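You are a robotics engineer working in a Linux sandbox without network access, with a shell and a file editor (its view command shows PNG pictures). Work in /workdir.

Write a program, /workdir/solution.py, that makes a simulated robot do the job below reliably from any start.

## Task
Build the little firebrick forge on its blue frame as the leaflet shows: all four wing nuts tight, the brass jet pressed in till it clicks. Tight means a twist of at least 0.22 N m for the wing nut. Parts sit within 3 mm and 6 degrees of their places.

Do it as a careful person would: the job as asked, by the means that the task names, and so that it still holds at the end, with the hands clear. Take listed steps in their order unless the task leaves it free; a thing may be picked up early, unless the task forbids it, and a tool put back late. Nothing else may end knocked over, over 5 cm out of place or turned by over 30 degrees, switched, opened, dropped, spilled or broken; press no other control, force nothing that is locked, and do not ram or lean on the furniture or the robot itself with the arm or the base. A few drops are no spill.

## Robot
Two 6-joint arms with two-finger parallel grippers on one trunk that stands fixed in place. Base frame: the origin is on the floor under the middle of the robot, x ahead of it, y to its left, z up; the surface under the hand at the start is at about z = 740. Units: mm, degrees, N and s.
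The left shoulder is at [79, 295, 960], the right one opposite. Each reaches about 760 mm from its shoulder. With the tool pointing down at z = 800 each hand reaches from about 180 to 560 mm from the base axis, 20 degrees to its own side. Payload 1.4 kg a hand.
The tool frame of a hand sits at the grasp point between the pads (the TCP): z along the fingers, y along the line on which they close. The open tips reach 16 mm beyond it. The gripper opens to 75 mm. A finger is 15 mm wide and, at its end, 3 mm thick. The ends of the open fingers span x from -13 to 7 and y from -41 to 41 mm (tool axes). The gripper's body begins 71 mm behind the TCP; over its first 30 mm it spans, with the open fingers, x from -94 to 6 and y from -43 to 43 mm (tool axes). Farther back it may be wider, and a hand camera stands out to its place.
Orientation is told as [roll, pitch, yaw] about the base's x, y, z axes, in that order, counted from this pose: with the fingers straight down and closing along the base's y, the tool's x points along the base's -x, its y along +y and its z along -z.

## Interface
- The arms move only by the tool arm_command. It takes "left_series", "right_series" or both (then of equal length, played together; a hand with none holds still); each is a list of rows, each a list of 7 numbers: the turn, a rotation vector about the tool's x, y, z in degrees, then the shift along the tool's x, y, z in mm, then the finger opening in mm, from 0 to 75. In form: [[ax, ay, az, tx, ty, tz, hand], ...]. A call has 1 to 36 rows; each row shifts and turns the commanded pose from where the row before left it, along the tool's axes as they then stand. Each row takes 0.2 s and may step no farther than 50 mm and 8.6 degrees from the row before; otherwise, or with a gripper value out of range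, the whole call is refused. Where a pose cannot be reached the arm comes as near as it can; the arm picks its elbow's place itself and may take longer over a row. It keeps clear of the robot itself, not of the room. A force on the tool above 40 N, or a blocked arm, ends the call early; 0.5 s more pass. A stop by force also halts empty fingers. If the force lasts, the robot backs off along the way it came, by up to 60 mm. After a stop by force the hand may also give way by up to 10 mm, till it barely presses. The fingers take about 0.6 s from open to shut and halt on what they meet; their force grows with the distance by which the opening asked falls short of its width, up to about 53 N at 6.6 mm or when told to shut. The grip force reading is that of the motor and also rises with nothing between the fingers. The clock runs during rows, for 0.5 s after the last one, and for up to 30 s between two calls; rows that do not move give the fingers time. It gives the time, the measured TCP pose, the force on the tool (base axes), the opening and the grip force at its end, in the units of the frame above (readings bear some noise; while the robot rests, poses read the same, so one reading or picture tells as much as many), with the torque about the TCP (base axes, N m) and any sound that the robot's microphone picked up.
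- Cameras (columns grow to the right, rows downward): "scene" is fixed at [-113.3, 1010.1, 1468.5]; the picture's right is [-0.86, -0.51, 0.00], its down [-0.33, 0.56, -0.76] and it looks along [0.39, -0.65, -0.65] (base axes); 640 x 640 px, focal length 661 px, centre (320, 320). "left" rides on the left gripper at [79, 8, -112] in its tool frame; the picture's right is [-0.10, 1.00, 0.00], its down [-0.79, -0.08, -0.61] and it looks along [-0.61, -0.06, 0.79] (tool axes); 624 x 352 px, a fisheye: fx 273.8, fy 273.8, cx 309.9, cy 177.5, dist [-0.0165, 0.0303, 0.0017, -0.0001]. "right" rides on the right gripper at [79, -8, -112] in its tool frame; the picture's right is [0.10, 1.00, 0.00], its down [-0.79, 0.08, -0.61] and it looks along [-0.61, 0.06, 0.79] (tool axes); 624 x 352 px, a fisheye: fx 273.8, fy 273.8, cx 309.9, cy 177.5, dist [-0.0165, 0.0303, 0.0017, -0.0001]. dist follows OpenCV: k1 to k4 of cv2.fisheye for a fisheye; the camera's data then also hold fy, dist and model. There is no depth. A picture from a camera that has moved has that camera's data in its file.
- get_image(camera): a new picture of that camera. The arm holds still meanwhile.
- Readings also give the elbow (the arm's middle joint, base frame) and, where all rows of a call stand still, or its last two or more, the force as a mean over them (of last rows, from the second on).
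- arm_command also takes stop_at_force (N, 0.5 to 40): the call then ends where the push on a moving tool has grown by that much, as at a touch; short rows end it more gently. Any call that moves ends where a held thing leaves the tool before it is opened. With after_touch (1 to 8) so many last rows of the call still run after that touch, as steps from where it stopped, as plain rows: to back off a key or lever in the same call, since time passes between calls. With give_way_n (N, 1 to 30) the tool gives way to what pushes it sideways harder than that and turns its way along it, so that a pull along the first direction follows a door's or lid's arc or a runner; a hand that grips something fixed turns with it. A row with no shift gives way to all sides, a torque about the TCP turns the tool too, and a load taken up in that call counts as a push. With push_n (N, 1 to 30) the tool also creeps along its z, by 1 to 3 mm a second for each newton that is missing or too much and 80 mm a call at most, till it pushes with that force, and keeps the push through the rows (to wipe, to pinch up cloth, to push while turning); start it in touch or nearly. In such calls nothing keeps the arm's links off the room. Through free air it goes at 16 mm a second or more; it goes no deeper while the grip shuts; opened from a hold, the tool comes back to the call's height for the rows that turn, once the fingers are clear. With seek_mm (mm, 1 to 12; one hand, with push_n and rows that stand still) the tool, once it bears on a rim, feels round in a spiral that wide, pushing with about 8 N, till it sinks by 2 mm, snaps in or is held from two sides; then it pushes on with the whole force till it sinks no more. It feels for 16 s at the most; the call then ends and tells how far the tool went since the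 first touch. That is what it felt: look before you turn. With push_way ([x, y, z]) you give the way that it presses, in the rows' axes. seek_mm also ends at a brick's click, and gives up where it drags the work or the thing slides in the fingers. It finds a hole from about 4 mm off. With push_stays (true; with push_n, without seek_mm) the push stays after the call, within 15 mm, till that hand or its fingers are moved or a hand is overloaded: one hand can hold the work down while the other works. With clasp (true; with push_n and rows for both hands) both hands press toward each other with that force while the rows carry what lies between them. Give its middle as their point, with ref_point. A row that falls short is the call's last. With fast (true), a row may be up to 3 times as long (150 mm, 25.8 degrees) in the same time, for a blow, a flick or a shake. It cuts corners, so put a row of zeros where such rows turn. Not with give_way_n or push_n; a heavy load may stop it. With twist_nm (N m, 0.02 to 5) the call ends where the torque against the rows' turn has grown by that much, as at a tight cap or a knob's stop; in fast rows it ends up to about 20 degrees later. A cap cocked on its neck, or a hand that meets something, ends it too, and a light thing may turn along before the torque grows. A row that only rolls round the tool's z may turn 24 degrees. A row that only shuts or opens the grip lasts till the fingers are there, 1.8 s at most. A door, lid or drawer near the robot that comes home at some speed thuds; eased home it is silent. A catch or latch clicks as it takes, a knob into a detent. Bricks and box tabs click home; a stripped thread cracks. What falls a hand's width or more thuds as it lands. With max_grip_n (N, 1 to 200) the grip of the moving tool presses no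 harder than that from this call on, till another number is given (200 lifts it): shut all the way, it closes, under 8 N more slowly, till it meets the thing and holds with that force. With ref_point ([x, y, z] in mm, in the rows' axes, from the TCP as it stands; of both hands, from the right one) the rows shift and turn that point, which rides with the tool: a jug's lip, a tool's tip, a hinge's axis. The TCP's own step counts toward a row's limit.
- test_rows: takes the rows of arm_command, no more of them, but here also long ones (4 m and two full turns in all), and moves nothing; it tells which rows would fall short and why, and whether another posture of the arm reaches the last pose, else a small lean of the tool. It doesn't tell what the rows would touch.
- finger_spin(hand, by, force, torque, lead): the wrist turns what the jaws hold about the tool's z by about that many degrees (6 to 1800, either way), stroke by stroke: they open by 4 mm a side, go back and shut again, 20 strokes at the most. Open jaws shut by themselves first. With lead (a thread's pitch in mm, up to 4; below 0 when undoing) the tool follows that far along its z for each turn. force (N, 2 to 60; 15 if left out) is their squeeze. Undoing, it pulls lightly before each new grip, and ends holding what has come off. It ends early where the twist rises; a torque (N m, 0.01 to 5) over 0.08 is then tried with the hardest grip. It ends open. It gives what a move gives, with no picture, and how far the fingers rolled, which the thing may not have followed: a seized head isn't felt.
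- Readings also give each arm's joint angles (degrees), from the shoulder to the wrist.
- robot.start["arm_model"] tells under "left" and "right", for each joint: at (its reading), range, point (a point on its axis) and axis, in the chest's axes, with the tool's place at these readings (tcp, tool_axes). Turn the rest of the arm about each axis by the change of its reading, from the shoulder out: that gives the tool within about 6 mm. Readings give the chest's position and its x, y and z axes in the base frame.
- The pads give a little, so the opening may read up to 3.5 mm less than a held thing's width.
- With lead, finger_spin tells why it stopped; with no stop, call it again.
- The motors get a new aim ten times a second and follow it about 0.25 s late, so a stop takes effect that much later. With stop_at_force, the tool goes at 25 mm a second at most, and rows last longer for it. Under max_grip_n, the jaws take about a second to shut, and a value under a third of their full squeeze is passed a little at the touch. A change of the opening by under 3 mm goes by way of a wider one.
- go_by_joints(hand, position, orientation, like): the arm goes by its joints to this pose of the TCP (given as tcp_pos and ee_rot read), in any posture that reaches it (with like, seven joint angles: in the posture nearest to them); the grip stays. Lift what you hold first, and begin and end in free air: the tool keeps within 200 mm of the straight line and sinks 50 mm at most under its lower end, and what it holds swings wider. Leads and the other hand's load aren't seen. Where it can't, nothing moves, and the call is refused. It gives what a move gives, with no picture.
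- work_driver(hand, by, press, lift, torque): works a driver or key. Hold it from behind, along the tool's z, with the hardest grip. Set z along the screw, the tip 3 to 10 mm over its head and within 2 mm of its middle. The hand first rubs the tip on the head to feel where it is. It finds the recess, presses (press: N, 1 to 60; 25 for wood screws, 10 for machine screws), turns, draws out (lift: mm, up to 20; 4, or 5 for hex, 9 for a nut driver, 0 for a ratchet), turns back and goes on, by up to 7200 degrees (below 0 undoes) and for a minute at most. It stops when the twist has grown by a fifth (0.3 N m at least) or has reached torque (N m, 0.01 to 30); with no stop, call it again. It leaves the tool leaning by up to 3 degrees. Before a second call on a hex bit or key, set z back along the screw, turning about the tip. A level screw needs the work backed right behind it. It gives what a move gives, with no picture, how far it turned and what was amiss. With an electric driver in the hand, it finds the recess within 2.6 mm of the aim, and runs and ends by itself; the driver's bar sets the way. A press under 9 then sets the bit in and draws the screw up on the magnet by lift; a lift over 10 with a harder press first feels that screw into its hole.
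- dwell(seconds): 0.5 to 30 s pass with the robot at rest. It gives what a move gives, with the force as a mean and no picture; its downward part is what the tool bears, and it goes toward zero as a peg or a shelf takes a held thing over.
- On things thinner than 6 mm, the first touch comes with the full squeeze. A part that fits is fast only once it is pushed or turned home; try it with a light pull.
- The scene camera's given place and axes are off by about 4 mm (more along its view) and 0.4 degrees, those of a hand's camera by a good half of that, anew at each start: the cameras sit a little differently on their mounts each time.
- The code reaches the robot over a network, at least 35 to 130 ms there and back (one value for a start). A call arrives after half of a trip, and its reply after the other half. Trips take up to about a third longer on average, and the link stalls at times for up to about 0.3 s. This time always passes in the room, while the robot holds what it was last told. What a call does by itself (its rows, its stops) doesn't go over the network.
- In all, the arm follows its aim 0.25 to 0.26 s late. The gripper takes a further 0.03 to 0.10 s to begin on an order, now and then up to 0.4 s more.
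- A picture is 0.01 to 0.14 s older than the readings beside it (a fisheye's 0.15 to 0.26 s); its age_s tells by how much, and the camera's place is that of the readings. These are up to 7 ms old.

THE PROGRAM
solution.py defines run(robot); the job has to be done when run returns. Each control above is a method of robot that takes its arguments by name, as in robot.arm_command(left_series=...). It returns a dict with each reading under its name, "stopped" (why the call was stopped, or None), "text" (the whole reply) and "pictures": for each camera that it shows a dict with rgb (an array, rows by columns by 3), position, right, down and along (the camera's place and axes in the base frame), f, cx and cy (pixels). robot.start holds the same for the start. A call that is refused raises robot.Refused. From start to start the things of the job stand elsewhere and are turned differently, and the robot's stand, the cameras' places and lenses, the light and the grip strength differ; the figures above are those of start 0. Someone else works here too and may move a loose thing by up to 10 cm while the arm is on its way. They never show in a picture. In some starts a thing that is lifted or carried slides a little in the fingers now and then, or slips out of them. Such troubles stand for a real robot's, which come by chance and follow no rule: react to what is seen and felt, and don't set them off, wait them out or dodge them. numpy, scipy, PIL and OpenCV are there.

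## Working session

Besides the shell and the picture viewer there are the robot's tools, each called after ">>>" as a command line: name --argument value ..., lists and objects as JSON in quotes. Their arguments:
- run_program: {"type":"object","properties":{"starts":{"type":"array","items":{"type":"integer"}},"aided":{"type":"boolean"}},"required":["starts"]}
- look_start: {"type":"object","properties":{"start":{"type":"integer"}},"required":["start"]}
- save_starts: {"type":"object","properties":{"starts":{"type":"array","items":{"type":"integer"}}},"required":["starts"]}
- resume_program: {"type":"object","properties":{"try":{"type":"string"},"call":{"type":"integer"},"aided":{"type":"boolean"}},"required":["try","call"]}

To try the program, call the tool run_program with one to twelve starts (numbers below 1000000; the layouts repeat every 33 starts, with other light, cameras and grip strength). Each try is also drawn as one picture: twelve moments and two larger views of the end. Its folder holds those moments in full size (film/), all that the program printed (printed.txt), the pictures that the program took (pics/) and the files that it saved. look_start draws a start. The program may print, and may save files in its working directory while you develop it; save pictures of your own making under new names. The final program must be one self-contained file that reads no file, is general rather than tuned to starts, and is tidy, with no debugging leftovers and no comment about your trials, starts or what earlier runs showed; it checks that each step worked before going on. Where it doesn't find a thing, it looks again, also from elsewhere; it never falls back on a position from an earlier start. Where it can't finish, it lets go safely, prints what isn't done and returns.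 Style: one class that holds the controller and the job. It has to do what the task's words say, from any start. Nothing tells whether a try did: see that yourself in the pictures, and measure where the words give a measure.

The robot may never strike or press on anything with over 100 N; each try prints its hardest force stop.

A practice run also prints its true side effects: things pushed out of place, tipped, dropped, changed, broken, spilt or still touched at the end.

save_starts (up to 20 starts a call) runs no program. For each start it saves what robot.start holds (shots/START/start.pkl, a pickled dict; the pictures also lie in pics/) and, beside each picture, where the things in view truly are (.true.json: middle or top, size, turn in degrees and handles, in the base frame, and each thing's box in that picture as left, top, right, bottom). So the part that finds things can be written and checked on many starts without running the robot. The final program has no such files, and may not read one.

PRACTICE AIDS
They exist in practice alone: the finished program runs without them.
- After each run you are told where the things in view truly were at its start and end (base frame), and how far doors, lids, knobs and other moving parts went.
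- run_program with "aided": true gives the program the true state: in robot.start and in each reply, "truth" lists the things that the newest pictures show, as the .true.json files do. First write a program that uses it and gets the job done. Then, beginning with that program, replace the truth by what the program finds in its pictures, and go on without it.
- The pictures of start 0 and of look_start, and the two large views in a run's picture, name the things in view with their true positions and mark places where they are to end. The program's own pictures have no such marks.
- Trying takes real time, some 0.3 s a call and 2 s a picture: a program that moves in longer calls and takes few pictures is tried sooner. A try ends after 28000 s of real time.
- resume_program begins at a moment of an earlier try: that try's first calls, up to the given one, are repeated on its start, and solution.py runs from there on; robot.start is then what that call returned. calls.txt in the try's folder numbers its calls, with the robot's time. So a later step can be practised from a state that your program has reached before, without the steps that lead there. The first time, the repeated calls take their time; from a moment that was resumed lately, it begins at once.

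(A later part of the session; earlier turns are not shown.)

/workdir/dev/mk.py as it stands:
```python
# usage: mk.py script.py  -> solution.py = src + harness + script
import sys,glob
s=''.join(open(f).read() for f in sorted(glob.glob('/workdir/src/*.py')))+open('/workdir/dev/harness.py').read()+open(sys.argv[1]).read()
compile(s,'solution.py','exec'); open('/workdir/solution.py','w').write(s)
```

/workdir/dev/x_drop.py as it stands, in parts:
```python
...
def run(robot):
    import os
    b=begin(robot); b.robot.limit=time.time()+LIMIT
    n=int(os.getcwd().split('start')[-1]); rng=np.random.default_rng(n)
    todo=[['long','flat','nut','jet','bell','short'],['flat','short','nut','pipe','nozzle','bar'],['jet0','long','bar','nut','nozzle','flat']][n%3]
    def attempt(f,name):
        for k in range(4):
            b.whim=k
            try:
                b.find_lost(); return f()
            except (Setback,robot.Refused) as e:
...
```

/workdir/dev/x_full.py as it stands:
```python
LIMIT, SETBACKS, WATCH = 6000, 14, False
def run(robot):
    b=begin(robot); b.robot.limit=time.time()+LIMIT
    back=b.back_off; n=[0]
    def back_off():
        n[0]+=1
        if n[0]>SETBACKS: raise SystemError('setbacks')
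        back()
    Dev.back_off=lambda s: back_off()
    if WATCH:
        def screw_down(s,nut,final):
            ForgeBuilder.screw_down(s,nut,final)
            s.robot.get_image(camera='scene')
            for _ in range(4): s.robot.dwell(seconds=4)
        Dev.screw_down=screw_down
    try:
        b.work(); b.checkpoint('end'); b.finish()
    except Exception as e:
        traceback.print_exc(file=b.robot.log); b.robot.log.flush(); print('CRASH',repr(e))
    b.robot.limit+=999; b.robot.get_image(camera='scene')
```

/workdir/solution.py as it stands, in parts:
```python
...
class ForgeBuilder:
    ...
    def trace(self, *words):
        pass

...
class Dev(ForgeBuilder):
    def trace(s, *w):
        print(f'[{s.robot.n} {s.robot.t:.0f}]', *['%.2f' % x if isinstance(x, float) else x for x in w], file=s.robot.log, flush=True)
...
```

```bash
cd /workdir && cat dev/harness.py 2>/dev/null; cat dev/final.py; wc -l src/*
```

```text
# ================= development harness
import pickle, time, traceback, sys
np.set_printoptions(precision=1, suppress=True, linewidth=200)
class Wrap:
    def __init__(s, robot, n=0):
        s.r, s.n, s.start, s.Refused, s.t = robot, n, robot.start, robot.Refused, 0
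        s.log = open('log.txt', 'w'); s.truth = {}; s.limit = time.time() + 3600
    def __getattr__(s, name):
        def call(**kw):
            s.n += 1
            r = getattr(s.r, name)(**kw)
            s.t = r.get('time', s.t)
            if r.get('truth'):
                s.truth = r['truth']
                with open('truth.pkl', 'ab') as f: pickle.dump((s.n, s.t, s.truth), f)
            if time.time() > s.limit: raise SystemError('wall clock')
            extra = {k: v for k, v in r.items() if not k.startswith(('left_', 'right_', 'left joints', 'right joints', 'chest', 'time', 'text', 'truth', 'pictures', 'taken', 'stopped', 'age'))}
            if extra: print(f'[{s.n} {s.t:.0f}]', name, extra, file=s.log, flush=True)
            return r
        return call
class Pk(pickle.Pickler):
    def persistent_id(s, o):
        if o is Record: return 'R'
        for k, f in enumerate(FORMS):
            if o is f: return k
class Un(pickle.Unpickler):
    def persistent_load(s, k): return Record if k == 'R' else FORMS[k]
FORMS = [PALM, CAMERA_ARM, *FINGERS.values(), *ARM_LINKS]
KIND = {'forge frame':'frame','flat firebrick':'flat','bored firebrick':'bored','long firebrick':'long','short firebrick':'short','clamp bar':'bar','burner nozzle':'nozzle','burner pipe':'pipe','air bell':'bell','wing nut':'nut','burner rest':'rest'}
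class Dev(ForgeBuilder):
    def trace(s, *w):
        print(f'[{s.robot.n} {s.robot.t:.0f}]', *['%.2f' % x if isinstance(x, float) else x for x in w], file=s.robot.log, flush=True)
    def checkpoint(s, name):
        s.trace('CHECKPOINT', name, time.strftime('%H:%M:%S'), '%.0f' % time.process_time())
        d = {k: v for k, v in s.__dict__.items() if k != 'robot'}
        if name != 'survey': d['views'] = []
        Pk(open(f'ck_{s.robot.n}.pkl', 'wb')).dump(d)
    def play(s, orders, **k):
        r = ForgeBuilder.play(s, orders, **k)
        with open('moves.pkl', 'ab') as f:
            for a in orders: pickle.dump((s.robot.n, a.hand, a.q, a.lag, s.load_torques(a, a.q), s.reply[a.hand + '_ft_force'], s.reply[a.hand + '_torque'], a.opening, a.held and a.held.kind, a.base, a.tool), f)
        return r
    def find_fallen(s, kind, views, spot, enough):
        Pk(open(f'ff_{s.robot.n}.pkl', 'wb')).dump(({k: v for k, v in s.__dict__.items() if k not in ('robot', 'views')}, kind, views, spot))
        return ForgeBuilder.find_fallen(s, kind, views, spot, enough)
    def look(s, arm):
        v = ForgeBuilder.look(s, arm); v.n = s.robot.n
        return v
    def sight_all(s, view, *a, **k):
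        r = ForgeBuilder.sight_all(s, view, *a, **k)
        s.place_view(view)
        with open('seen.pkl', 'ab') as f:
            pickle.dump((view.n, view.arm.hand, view.camera, view.arm.tool, view.arm.opening, [(t.kind, s.where(t)) for t in s.things], view.arm.q, view.arm.lag, view.arm.errors), f)
        return r
def begin(robot, resume=None):
    if resume:
        import glob
        n = resume[1]; b = Dev.__new__(Dev); b.__dict__ = Un(open(f'/workdir/runs/{resume[0]}/ck_{n}.pkl', 'rb')).load(); b.robot = Wrap(robot, n)
        return b
    return Dev(Wrap(robot))
# final.py : solution.py = src without the tracing
import ast,glob,re
s=''.join(open(f).read() for f in sorted(glob.glob('/workdir/src/*.py')))
L=s.split('\n'); drop=set()
for n in ast.walk(ast.parse(s)):
    if isinstance(n,ast.Expr) and isinstance(n.value,ast.Call) and isinstance(n.value.func,ast.Attribute) and n.value.func.attr in('trace','checkpoint'):
        drop|=set(range(n.lineno-1,n.end_lineno))
    if isinstance(n,ast.FunctionDef) and n.name in('trace','checkpoint'): drop|=set(range(n.lineno-2,n.end_lineno))
s='\n'.join(l for i,l in enumerate(L) if i not in drop and not l.endswith('# dev'))
s+='''

def run(robot):
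    builder = ForgeBuilder(robot)
    try:
        builder.work()
    finally:
        builder.finish()
'''
compile(s,'solution.py','exec'); open('/workdir/solution.py','w').write(s)
print(len(s.split('\n')),'lines; long:',[i+1 for i,l in enumerate(s.split('\n')) if len(l)>105], re.findall('trace|checkpoint',s))
   219 src/a_geom.py
   166 src/b_shapes.py
   221 src/c_parts.py
   205 src/d_pictures.py
   276 src/e_filter.py
   312 src/f_find.py
   323 src/g_move.py
   148 src/h_plan.py
   360 src/i_handle.py
   507 src/j_job.py
  2737 total
```

```bash
cd /workdir && sed -n 1,270p src/j_job.py
```

```text
    # ------------------------------------------------------------ the job

    def cramped(self, site):
        """The parts that would be hard to get at once the forge stands at this site."""
        return [thing for thing in self.loose()
                if abs(self.where(thing)[1, 3] - site[1, 3]) < 300
                and not self.graspable(thing, but=self.things, more=[(FORGE, site)])]

    def prepare_site(self):
        """Clears a site that both hands reach, and takes the frame there."""
        self.empty_hands()
        sweep = self.choose_site()
        room = [(SITE, pose) for pose in sweep]
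        self.trace('SITE', sweep[-1][:2, 3], heading(sweep[-1]), [t.kind for t in self.touching(room, margin=9)])
        for thing in self.loose():
            if thing.kind != 'pipe' and self.top(thing) > TABLE_Z + SHAPES[thing.kind].high[2] + 5:
                self.park(thing, room[::3])
        off, spin = self.misfit(self.frame, sweep[-1])
        if norm(off) > 15 or abs(spin[2]) > 12:
            waiting = sorted({*self.touching(room, margin=9), *self.cramped(sweep[-1])},
                             key=lambda thing: (-SHAPES[thing.kind].high[2], thing.slots[0]))
            for alone in (True, False):
                waiting = [thing for thing in waiting if not self.park(thing, room[::3], alone=alone)]
            if not self.touching(room):
                self.move_frame(sweep[-1])
            elif self.whim < 5:
                raise Setback('the site is not clear')
        for thing in self.cramped(self.where(self.frame)):
            self.park(thing)
        self.places = places(1 if self.where(self.frame)[0, 1] > 0 else -1)

    def move_frame(self, site):
        """Carries the frame to the site by two opposite studs."""
        tools, rise = self.stud_holds(site), shift(z=HOLDS['stud'].rise)
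        self.checkpoint('frame')
        for arm, go in zip(self.arms, (self.reach, lambda arm, goal: self.travel({arm: goal}))):
            arm.grip = 36
            go(arm, rise @ self.where(self.frame) @ tools[arm])
            if not self.observe(arm, self.frame, NUDGE):
                self.frame.misses += 2
                raise Setback('the frame is not where it was')
        self.carry(tools, self.where(self.frame), 0)
        for arm in self.arms:
            self.settle(arm, self.where(self.frame) @ tools[arm], 1.5, height=3, twist=3)
            arm.grip = 0
        self.play({arm: [arm.q + arm.lag] for arm in self.arms})
        self.trace('  grip', [arm.opening for arm in self.arms])
        start = self.where(self.frame)
        for goal, up, share in ((start, 14, .5), (site, 14, .5), (site, -2, .4), (site, 0, 0)):
            if min(arm.opening for arm in self.arms) < 4:
                break
            self.carry(tools, shift(7, 0, up) @ goal, share)
        holder = max(self.arms, key=lambda arm: arm.opening)
        end = holder.tool @ inverse(tools[holder])
        self.put(self.frame, shift(*end[:2, 3], TABLE_Z) @ turn('z', heading(end)), 3 * SHOVE)
        for arm in self.arms:
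            arm.grip, arm.burden = 36, 0.
        self.play({arm: [arm.q] * 3 for arm in self.arms})
        self.play({arm: self.straight_rows(arm, rise @ arm.tool) for arm in self.arms})
        if not all([self.observe(arm, self.frame, NUDGE) for arm in self.arms]):
            self.frame.misses += 2
        self.trace('  frame off', *self.misfit(self.frame, site))
        if self.frame.misses > 1 or norm(self.misfit(self.frame, site)[0]) > 20:
            raise Setback('the frame did not get to its place')

    def carry(self, tools, pose, share):
        """Moves both hands to their holds on the frame at this pose, bearing a share of it."""
        count = max(len(line(arm.tool, pose @ tools[arm], 12.)) for arm in self.arms) + 3
        for arm in self.arms:
            arm.burden = share * SHAPES['frame'].weight
        self.play({arm: self.straight_rows(arm, pose @ tools[arm], 30., count) for arm in self.arms})
        self.trace('  carry', *[(arm.tool - pose @ tools[arm])[:3, 3] for arm in self.arms], [arm.opening for arm in self.arms])

    def support(self, kind):
        """The thing that a part of this kind is built onto."""
        return self.of_kind(RESTS_ON.get(kind, 'frame'))[0]

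    def target(self, place, offset=(0, 0, 0)):
        """Where the part of a place is to be set down, shifted in the frame's axes."""
        beside = [self.stray(brick)[1] for brick in self.layer(place)[-1:] if place.gap]
        pose = self.where(self.frame) @ shift(*offset) @ shift(y=place.gap + sum(beside)) @ place.pose
        if place.kind in RESTS_ON:
            below = self.support(place.kind)
            pose[:3, 3] = apply(self.where(below), SHAPES[below.kind].high * EZ) - place.depth * EZ
        return pose

    def stray(self, part):
        """How far a built part is off its place, in the frame's axes."""
        return (inverse(self.where(self.frame)) @ self.where(part) - self.built[part].pose)[:3, 3]

    def layer(self, place):
        return [part for part in self.built if self.built[part].pose[2, 3] == place.pose[2, 3]]

    def jog(self, kind):
        """Allows for the loose parts under a burner part having been jogged."""
        while kind in RESTS_ON:
            below, kind = self.support(kind), RESTS_ON[kind]
            below.doubt = NUDGE.copy() if kind == 'bored' else WOBBLE.copy()

    def peck(self, arm, place, aim, heights, force):
        """Lowers the held part at an aim in the frame's axes, and tells how far off it ends."""
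        self.jog(place.kind)
        self.sink(arm, self.where(self.frame) @ aim, heights, force)
        off, spin = self.misfit(arm.held, self.target(place))
        self.trace('  peck', heights[-1], (inverse(place.pose) @ aim)[:2, 3], '->', off, spin, self.strain(arm), 'ray', unit((self.where(arm.held) - self.views[-1].camera)[:3, 3]) @ self.target(place)[:3, :3])
        return off, spin

    def seat(self, arm, place):
        """Lowers the held part onto its place, aiming anew for as long as it lands beside it."""
        middle = inverse(self.where(self.frame)) @ self.target(place)
        trim, yaw, half, wild = np.zeros(2), 0., SHAPES[place.kind].high[0], 0
        sight = unit((inverse(self.target(place)) @ self.camera(arm)[0])[:2, 3])
        for attempt in range(36):
            probe = bool(place.depth) * .3 * attempt ** .5 * turn('z', 137.5 * attempt)[:2, 0]
            probe += 1.5 * (probe @ sight) * sight * (half < 30)
            aim = middle @ shift(*(trim + probe)) @ turn('z', yaw)
            off, spin = self.peck(arm, place, aim, [place.depth + 6, place.depth - 3], 1.5)
            trim = np.clip(trim - .6 * (off[:2] - probe), -6, 6)
            yaw = np.clip(yaw - .6 * spin[2], -2, 2)
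            if 1.5 < off[2] < place.depth - 2 and norm(off[:2]) < 4.5:
                if place.kind == 'short':
                    aim = middle @ shift(*.3 * trim) @ turn('z', yaw)
                off, spin = self.peck(arm, place, aim, [-2], 3)
            ends = np.abs(off) + half * DEG * np.abs(spin[[0, 2, 1]]) * (0, .6, 1)
            near = (norm(off[:2]) < 4.5 if place.kind in ('nut', 'jet')
                    else all(ends[:2] < place.slack + attempt / 12))
            if self.clicked or near and ends[2] < min(.6 * place.depth or 4.5, 4.5):
                return
            wild += norm(off[:2]) > 12 or norm(spin[:2]) > 8
            if wild > 3:
                break
        raise Setback(f'the {place.kind} does not go into its place')

    def centre(self, arm, place):
        """Uses the play of a burner part in its socket to bring it over the frame's middle."""
        trim = np.zeros(2)
        for gain in (.2, .6, .6, .6, .6):
            off = (inverse(self.where(self.frame)) @ self.where(arm.held))[:2, 3]
            if norm(off) < 1:
                return
            trim = np.clip(trim - gain * off, -3, 3)
            self.peck(arm, place, shift(*trim) @ place.pose, [4, -1], 1.5)

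    def click_in(self, arm, place):
        """Presses the jet in till it snaps, gripping it higher in case the fingers are in the way."""
        jet = arm.held
        for force in (5, 7, 10, 13):
            if force == 7 and not self.clicked:
                self.relax(arm)
                self.attach(jet, self.support('jet'))
                self.grip(arm, 28)
                self.glide(arm, shift(z=3) @ arm.tool)
                self.grip(arm, 0)
                self.attach(jet, arm)
            aim = inverse(self.where(self.frame)) @ self.target(place)
            if not self.clicked:
                self.peck(arm, place, aim, [-1], force)
            if force > 7 and not self.clicked:
                self.clicked = self.holds_fast(arm)
                self.peck(arm, place, aim, [4, -1], 3)
        if not self.clicked:
            raise Setback('the jet does not click')

    def holds_fast(self, arm):
        """Pulls lightly at the jet, and tells whether the bell comes along."""
        bell, height = self.support('jet'), arm.tool[2, 3]
        seated = bell.pose
        self.lift(arm, 9, 6.)
        rise = arm.tool[2, 3] - height
        bell.pose = seated @ shift(z=rise / 2)
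        self.observe(arm, bell, spread(1.5, 4, 2, 1))
        came = (bell.pose - seated)[2, 3]
        self.trace('PULL', rise, came, bell.fit and bell.fit.met)
        bell.pose = seated
        return came > .4 * rise

    def fit(self, place):
        """Fetches the part for a place and puts it there."""
        way = course(*place.entry @ self.where(self.frame)[:3, :3].T)
        arm = self.fetch(place.kind, self.target(place), way)
        part, self.clicked = arm.held, False
        self.jog(place.kind)
        self.bring(arm, self.target(place), way)
        self.checkpoint('held ' + place.kind)
        for corner in place.entry[::-1] if len(place.entry) > 1 else ():
            self.hover(arm, self.target(place, corner), 0, 2.5, 4)
        self.seat(arm, place)
        if place.kind in ('nozzle', 'pipe'):
            self.centre(arm, place)
        if place.kind == 'jet':
            self.click_in(arm, place)
        self.release(arm, self.support(place.kind))
        self.jog(place.kind)
        for brick in self.layer(place) if place.kind in BRICKS else ():
            brick.doubt += NUDGE
        self.observe(arm)
        off, spin = self.misfit(part, self.target(place))
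        self.trace('PUT', place.kind, off, spin, part.fit and part.fit.met)
        if not self.clicked and (abs(off[2]) > 4.5 or norm(spin[:2]) > 8):
            raise Setback(f'the {place.kind} did not stay in its place')
        self.level(part, self.target(place)[2, 3])
        if place.kind == 'bar':
            self.put(part, place.pose, spread(.5, .1, .1, .4), self.frame)
            for brick in self.of_kind(*BRICKS):
                brick.freedom = np.maximum([brick.kind == 'bored', brick.kind == 'short', 0, 0, 0, 0], .1)
        self.built[part] = place

    def push(self, brick, axis):
        """Pushes a brick home along an axis of the frame with the back of a finger, if it can."""
        hold, wall = HOLDS['push'], brick.kind == 'long'
        half, top = SHAPES[brick.kind].high[[axis - wall, 2]]
        sign, length = -np.sign(self.stray(brick)[axis]), abs(self.stray(brick)[axis])
        inward = sign * self.where(self.frame)[:3, axis]
        row = sorted(self.layer(self.built[brick]), key=lambda other: sign * other.pose[1, 3])
        row = row[row.index(brick):] if axis and not wall else [brick]
        way = course(-(length + 7) * inward, -(length + 7) * inward + hold.rise * EZ)
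        end = (shift(*(length - half - 5) * inward + top * EZ) @ self.where(self.frame)
               @ shift(*brick.pose[:3, 3]) @ turn('z', 90 - 90 * axis) @ hold.headings)
        wanted = np.abs(apply(hold.poses, FINGERTIP[None])[:, 0, 0]) < (14 if wall else 34)
        plans = []
        for arm in self.arms:
            merit, tools = self.options(arm, hold, end, way, 0, row, wanted)
            merit += 2 * hold.merits - norm((arm.tool - end[0])[:3, 3]) / 100
            plans.append((merit.max(), arm, tools[merit.argmax()]))
        merit, arm, tool = max(plans, key=lambda plan: plan[0])
        self.trace('PUSH', brick.kind, axis, sign * length, arm.hand, merit, 'tilt %.0f' % (180 - lean(tool)), self.posture(arm, tool)[0])
        if merit == -np.inf:
            return False
        start, arm.grip = shift(*-(length + 7) * inward) @ tool, 0
        self.reach(arm, way[-1] @ tool)
        self.observe(arm)
        self.glide(arm, start)
        self.settle(arm, start, 2, height=1.5, twist=1)
        self.shove(arm, row, half, axis, sign, shift(*5 * inward) @ start)
        self.glide(arm, shift(*-7 * inward) @ arm.tool, 6.)
        self.lift(arm, hold.rise)
        self.observe(arm, brick, NUDGE)
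        self.trace('  row', *[self.stray(brick)[:2] for brick in row])
        return True

    def shove(self, arm, row, half, axis, sign, goal):
        """Edges the finger on, in steps that shrink as the row's first brick nears its place."""
        axes = self.where(self.frame)[:3, :3]
        inward, height, force = sign * axes[:, axis], goal[2, 3], 0.
        here, there = self.posture(arm, np.array([goal, shift(*10 * inward) @ goal]))[0]
        lead = .9 * np.clip(there - here, -FRICTION, FRICTION)
        for _ in range(18):
            order = (self.order(arm, self.posture(arm, goal)[0]) + lead
                     + self.thrust(arm, goal[:3, 3], force * inward))
            self.play({arm: np.linspace(arm.q + arm.lag, order, 4)[1:]})
            front = sign * apply(inverse(self.where(self.frame)), arm.tool[:3, 3])[axis] + 4.3
            moving = 0
            for brick in row:
                driven = front + half - sign * brick.pose[axis, 3]
                brick.pose = shift(*sign * max(driven, 0) * np.eye(3)[axis]) @ brick.pose
                brick.doubt += NUDGE * (driven > -4)
                moving += driven > -2 and sign * self.stray(brick)[axis] < -3
                front = sign * brick.pose[axis, 3] + half - .5
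            self.observe(arm)
            miss = -self.stray(row[0])
            self.trace('  pushed', (arm.tool - goal)[:3, 3] @ axes, '%.1f' % (arm.tool[2, 3] - height), *[self.stray(brick)[:2] for brick in row], wrap(heading(row[0].pose), 180))
            if sign * miss[axis] < .6 or norm((goal - arm.tool)[:3, 3]) > 20:
                return
            step = np.r_[np.clip(.4 * miss[:2], -.8, .8), .5 * (height - arm.tool[2, 3])]
            step[axis] = sign * np.clip(.6 * sign * miss[axis] - 1.5 * (not force), .8 * bool(force), 4.5)
            goal, force = shift(*axes @ step) @ goal, max(moving, force, 1)

    def tidy(self, last):
        """Pushes the bricks of a layer home, and takes the last one up again if it is still off."""
```

```bash
cd /workdir && sed -n 270,507p src/j_job.py; grep -n "def listen" -A14 src/*.py
```

```text
        """Pushes the bricks of a layer home, and takes the last one up again if it is still off."""
        place = self.built[last]
        axes = {'flat': (1,) if place.depth else (0, 1), 'bored': (0, 1), 'long': (1,), 'short': ()}
        for limit in np.arange(1.4, 2.3, .15) + .4 * (last.kind == 'long'):
            faults = sorted(((abs(self.stray(brick)[axis]), brick, axis) for axis in axes[last.kind]
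                             for brick in self.layer(place)), key=lambda fault: -fault[0])
            if not any(self.push(brick, axis) for size, brick, axis in faults if size > limit):
                break
        off = self.stray(last)[:2] * (1.4 if last.kind == 'long' else 1, 1)
        if norm(off) > min(2.3 + self.whim / 5, 2.8) and self.graspable(last):
            self.built.pop(last)
            raise Setback(f'the {last.kind} brick has to be set again')

    def wing_stroke(self, nut):
        """The hand that turns a nut best, and its poses through a stroke, in the frame's axes."""
        hold, plans = HOLDS['wings'], []
        tools = (shift(*self.built[nut].pose[:2, 3], BAR_TOP) @ hold.headings)[:, None] @ hold.poses
        poses = self.where(self.frame) @ tools.reshape(-1, 4, 4)
        for arm in self.arms:
            low, high = (self.merits(arm, poses, way, hold.width, self.obstacles(arm, [nut], False),
                                     leeway=3).reshape(len(tools), -1)
                         for way in (course(4 * EZ), hold.way))
            for count in (25, 23, 21, 19, 17):
                spans = (np.arange(len(tools))[:, None] - np.arange(count)) % len(tools)
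                merit = low[spans].min(1) + .1 * high[spans[:, count // 2]] + 3 * hold.merits + count
                first, tilt = np.unravel_index(merit.argmax(), merit.shape)
                plans.append((merit.max(), arm, tools[spans[first], tilt]))
        merit, arm, stroke = max(plans, key=lambda plan: plan[0])
        self.trace('TURN', arm.hand, merit, len(stroke), 'tilt %.0f' % (180 - lean(stroke[0])), *self.posture(arm, self.where(self.frame) @ stroke[[0, -1]])[0])
        if merit == -np.inf:
            raise Setback('no room to turn the nut')
        return arm, stroke

    def swing(self, arm, stroke, last, force=0., **options):
        """Turns the hand on to a pose of a stroke, pressing down on the way. Tells where it got."""
        poses = self.where(self.frame) @ stroke
        first = (poses[:, :3, 1] @ arm.tool[:3, 1]).argmax()
        steps = np.r_[first, np.linspace(first, last, abs(last - first) + 1).round()].astype(int)
        path, tip = self.posture(arm, poses[steps])[0], apply(poses[0], FINGERTIP)
        orders = [self.order(arm, q) + joint_torques(arm.base, q, tip, -push * EZ) / STIFFNESS
                  for q, push in zip(path, np.minimum(np.abs(last - steps), force))]
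        orders += .8 * np.clip(3 * np.gradient(path, axis=0), -FRICTION, FRICTION)
        if self.play({arm: eased(orders, 50, swing=24 if 'fast' in options else 8.2)}, **options):
            return last
        return min((poses[:, :3, 1] @ arm.tool[:3, 1]).argmax(), last - 1)

    def twist(self, arm):
        """The tightening torque about the upright, told by how far the last joint gives."""
        return self.strain(arm)[5] * STIFFNESS[5] / arm.tool[2, 2]

    def turn_nut(self, arm, nut, stroke, steps, torque):
        """Turns a nut on its thread by so many steps of a stroke. Tells whether it took the torque.

        The closing fingers turn a free nut their way; any other is gripped just ahead of its wings.
        """
        end, free, misses, start = len(stroke) - 1, False, 0, heading(stroke[0] @ DOWN)
        step = wrap(heading(stroke[1] @ DOWN) - start)
        for _ in range(34):
            high, twist = nut.pose[2, 3] > BAR_TOP + 5.5 and step < 0, 0.
            first = round((heading(nut.pose) - start) / step + 1.5) % 24
            first = at = 0 if free or first > end - 2 else first
            self.swing(arm, stroke, first, fast=True)
            self.check_command(arm)
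            self.grip(arm, 0, max_grip_n=20)
            if arm.opening > 11:
                at = self.swing(arm, stroke, min(first + steps, end), 3 * high,
                                twist_nm=.2 if step < 0 else 2, max_grip_n=20 if free else 200)
                twist = self.twist(arm)
                self.trace('  stroke', first, at, arm.opening, self.strain(arm), twist, apply(inverse(self.where(self.frame) @ stroke[at]) @ arm.tool, FINGERTIP) - FINGERTIP)
            while at < min(first + steps, end) and arm.opening > 11:
                at = self.swing(arm, stroke, at + 1, max_grip_n=200)
                twist = self.twist(arm)
                self.trace('  tighten', at, arm.opening, self.strain(arm), twist, self.reply[arm.hand + '_torque'][2])
                if not TIGHT / 2 < twist < torque:
                    break
            held = arm.opening > 11
            free = held and at == end and twist < TIGHT / 2
            steps -= (at - first) * (held and not high)
            if not free:
                self.relax(arm)
            self.grip(arm, HOLDS['wings'].width, max_grip_n=200)
            seen = (high or not free or steps <= 0) and self.sight_nut(arm, nut)
            misses = 0 if held else misses + (not seen)
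            if misses > 3:
                self.built.pop(nut).done = False
                self.lose(nut)
                raise Setback('the nut is not on its stud')
            if held and twist >= torque or steps <= 0:
                return held and twist >= torque
        raise Setback('the nut does not get tight')

    def screw_down(self, nut, steps, torque):
        """Runs a wing nut down its stud, and tells by what angle its wings have come round.

        A nut that is to seat with less than the full torque is eased off again.
        """
        hold, (arm, stroke) = HOLDS['wings'], self.wing_stroke(nut)
        middle = len(stroke) // 2
        self.checkpoint('screw')
        arm.grip = hold.width
        self.reach(arm, shift(z=hold.rise) @ self.where(self.frame) @ stroke[middle])
        self.observe(arm)
        self.glide(arm, self.where(self.frame) @ stroke[middle])
        self.sight_nut(arm, nut)
        before = heading(nut.pose)
        stuck = self.turn_nut(arm, nut, stroke, steps, torque)
        jammed = stuck and nut.pose[2, 3] > BAR_TOP + 3
        if jammed or stuck and torque < TIGHT:
            self.turn_nut(arm, nut, stroke[::-1], 18, TIGHT)
        self.swing(arm, stroke, middle)
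        self.lift(arm, hold.rise)
        if jammed:
            raise Setback('the nut jams on its way down')
        return wrap(before - heading(nut.pose), 180)

    def sight_nut(self, arm, nut):
        """Sees how far down its stud a nut has got, and how its wings stand. Gives the fit."""
        self.things.remove(nut)
        self.observe(arm)
        self.things.append(nut)
        poses = (shift(*self.built[nut].pose[:2, 3], BAR_TOP + np.array([[0], [3], [6]]))
                 @ turn('z', np.arange(0, 180, 22.5))).reshape(-1, 4, 4)
        self.put(nut, poses[0], PICTURE_NOISE, self.frame)
        fit = self.best_fit(self.views[-1], nut, poses, spread(.4, 1, .5, 10), .55, self.remember())
        self.trace('  nut', nut.pose[:3, 3], fit and fit.met)
        return fit

    def build(self, place):
        if place not in self.built.values():
            self.fit(place)
        part = next(part for part in self.built if self.built[part] is place)
        if place.kind in BRICKS and place not in self.places[:2]:
            self.tidy(part)
        while place.turns:
            which, steps, torque = place.turns[0]
            nut = self.layer(place)[which]
            give = self.screw_down(nut, steps, torque)
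            self.trace('GAVE', which, give, nut in self.tightened)
            place.turns = [] if nut in self.tightened and abs(give) < 20 else place.turns[1:]
            self.tightened += [nut] * (torque == TIGHT)
        place.done = True
        self.trace('DONE', place.kind, self.stray(part))

    def lose(self, thing):
        """Gives up what is known of a thing's place, so that it will be searched for."""
        self.hints.setdefault(thing.kind, []).append(apply(self.where(thing), SHAPES[thing.kind].centre))
        self.things.remove(thing)

    def find_lost(self):
        """Looks after the things that were missed in the pictures, and searches for those gone."""
        for thing in list(self.things):
            if thing.misses > 1 and thing not in self.built and thing.kind != 'leaflet':
                self.trace('LOST', thing.kind, thing.misses, self.where(thing)[:3, 3])
                if self.look_over(thing) or thing is self.frame and self.built:
                    thing.misses = 0
                else:
                    self.lose(thing)
        for kind in SHAPES:
            if kind != 'rest':
                self.search(kind)
        self.frame = self.of_kind('frame')[0]

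    def back_off(self):
        """Takes both hands into free air after a setback."""
        for arm in self.arms:
            arm.burden, arm.aim = 0., forward(arm.base, arm.q)
            self.anchor(arm)
            if not arm.held:
                self.grip(arm, arm.opening + 10 * (arm.grip < arm.opening - 1.3), max_grip_n=200)
            load = arm.held and (SHAPES[arm.held.kind], arm.held.pose)
            if self.clearance(arm, arm.tool[None], arm.opening, self.obstacles(arm), load, 40.)[0] < 35:
                self.lift(arm, 35)
            try:
                self.check_grip(arm)
            except Setback:
                pass
            self.observe(arm, arm.held, SLIP)

    def next_step(self):
        """The name of the first step that is still to do, and the step; or None."""
        if not self.surveyed:
            return 'finding the parts', self.survey
        if not self.places:
            return 'setting the frame up', self.prepare_site
        for number, place in enumerate(self.places, 1):
            if not place.done:
                return f'part {number}, {place.kind}', lambda: self.build(place)
        if not self.reviewed:
            return 'the last check', self.review
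        return None

    def review(self):
        """Looks the forge over, and pushes the loose brick under the burner home if need be."""
        bored = self.support('nozzle')
        for side in (1, -1):
            self.jog('jet')
            self.look_at(apply(self.where(bored), np.array([50. * side, 0, 34])), 20)
        for limit in (1.4, 1.8, 2.2):
            if abs(self.stray(bored)[0]) > limit:
                self.push(bored, 0)
        self.reviewed = True

    def work(self):
        """Does one step after another, each up to eight times."""
        setbacks = {}
        while self.next_step():
            name, step = self.next_step()
            self.checkpoint(name)
            self.whim = setbacks.get(name, 0)
            try:
                if self.whim and self.whim % 2 == 0:
                    self.empty_hands()
                if self.surveyed:
                    self.find_lost()
                step()
            except (Setback, self.robot.Refused) as trouble:
                print(f'{name}: {trouble}')
                self.trace('SETBACK', name, trouble)
                setbacks[name] = self.whim + 1
                self.back_off()
                if setbacks[name] == 8:
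                    return

    def finish(self):
        """Puts down what is held, takes the hands clear and tells what is not done."""
        for action, arm in itertools.product((self.put_aside, self.let_down, self.go_home), self.arms):
            try:
                if arm.held or action == self.go_home:
                    action(arm)
            except (Setback, self.robot.Refused) as trouble:
                print(f'clearing the {arm.hand} hand: {trouble}')
        for part in self.built:
            self.trace('END', part.kind, self.stray(part), lean(self.where(part)), part.misses)
            off = norm(self.stray(part)[:2])
            if off > 3.5 and part.kind in BRICKS and part.fit and part.fit.count > 100:
                print(f'Not done: a {part.kind} seems to sit {off:.0f} mm off its place.')
        print(f'Not done: {self.next_step()[0]}, and all after it.' if self.next_step()
              else 'All parts are in.')
src/g_move.py:120:    def listen(self, reply):
src/g_move.py-121-        """Notes the snap of the jet going home, and the pop of its coming out again."""
src/g_move.py-122-        sound = str(reply.get('heard'))
src/g_move.py-123-        if sound.rfind('snap') != sound.rfind('pop'):
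src/g_move.py-124-            self.clicked = sound.rfind('snap') > sound.rfind('pop')
src/g_move.py-125-
src/g_move.py-126-    def rows(self, arm, path, pace, least=2, start=None):
src/g_move.py-127-        """Rows that lead from the present command, or from start, through these postures."""
src/g_move.py-128-        orders = np.array([self.order(arm, q) for q in path])
src/g_move.py-129-        if start is None:
src/g_move.py-130-            start = backward(arm.base, arm.aim)[0]
src/g_move.py-131-        return eased(orders + np.linspace(start - orders[0], 0, len(path)), pace, least)
src/g_move.py-132-
src/g_move.py-133-    def rows_along(self, arm, way, pace):
src/g_move.py-134-        rows = [None]
```

```bash
cd /workdir && cp dev/x_full.py dev/x_deaf.py && python - <<'E'
s=open('dev/x_deaf.py').read()
s=s.replace("LIMIT, SETBACKS, WATCH = 6000, 14, False","import os\nLIMIT, SETBACKS, WATCH = 7000, 14, False")
s=s.replace("    if WATCH:","""    if int(os.getcwd().rsplit('start',1)[1].split('_')[0].strip('/'))%4==0:
        b.trace('DEAF'); Dev.listen=lambda s,reply: None
    if WATCH:""")
open('dev/x_deaf.py','w').write(s)
E
python dev/mk.py dev/x_deaf.py; ls runs | tail -3; grep -n "listen(" solution.py; tail -28 solution.py; df -h /workdir | tail -1; pgrep -af python | head
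```

```text
051_start189
051_start200
051_start202
1509:            self.listen(reply)
1519:    def listen(self, reply):
    if resume:
        import glob
        n = resume[1]; b = Dev.__new__(Dev); b.__dict__ = Un(open(f'/workdir/runs/{resume[0]}/ck_{n}.pkl', 'rb')).load(); b.robot = Wrap(robot, n)
        return b
    return Dev(Wrap(robot))
import os
LIMIT, SETBACKS, WATCH = 7000, 14, False
def run(robot):
    b=begin(robot); b.robot.limit=time.time()+LIMIT
    back=b.back_off; n=[0]
    def back_off():
        n[0]+=1
        if n[0]>SETBACKS: raise SystemError('setbacks')
        back()
    Dev.back_off=lambda s: back_off()
    if int(os.getcwd().rsplit('start',1)[1].split('_')[0].strip('/'))%4==0:
        b.trace('DEAF'); Dev.listen=lambda s,reply: None
    if WATCH:
        def screw_down(s,nut,final):
            ForgeBuilder.screw_down(s,nut,final)
            s.robot.get_image(camera='scene')
            for _ in range(4): s.robot.dwell(seconds=4)
        Dev.screw_down=screw_down
    try:
        b.work(); b.checkpoint('end'); b.finish()
    except Exception as e:
        traceback.print_exc(file=b.robot.log); b.robot.log.flush(); print('CRASH',repr(e))
    b.robot.limit+=999; b.robot.get_image(camera='scene')
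/dev/vda        252G   13G   69G  16% /
```

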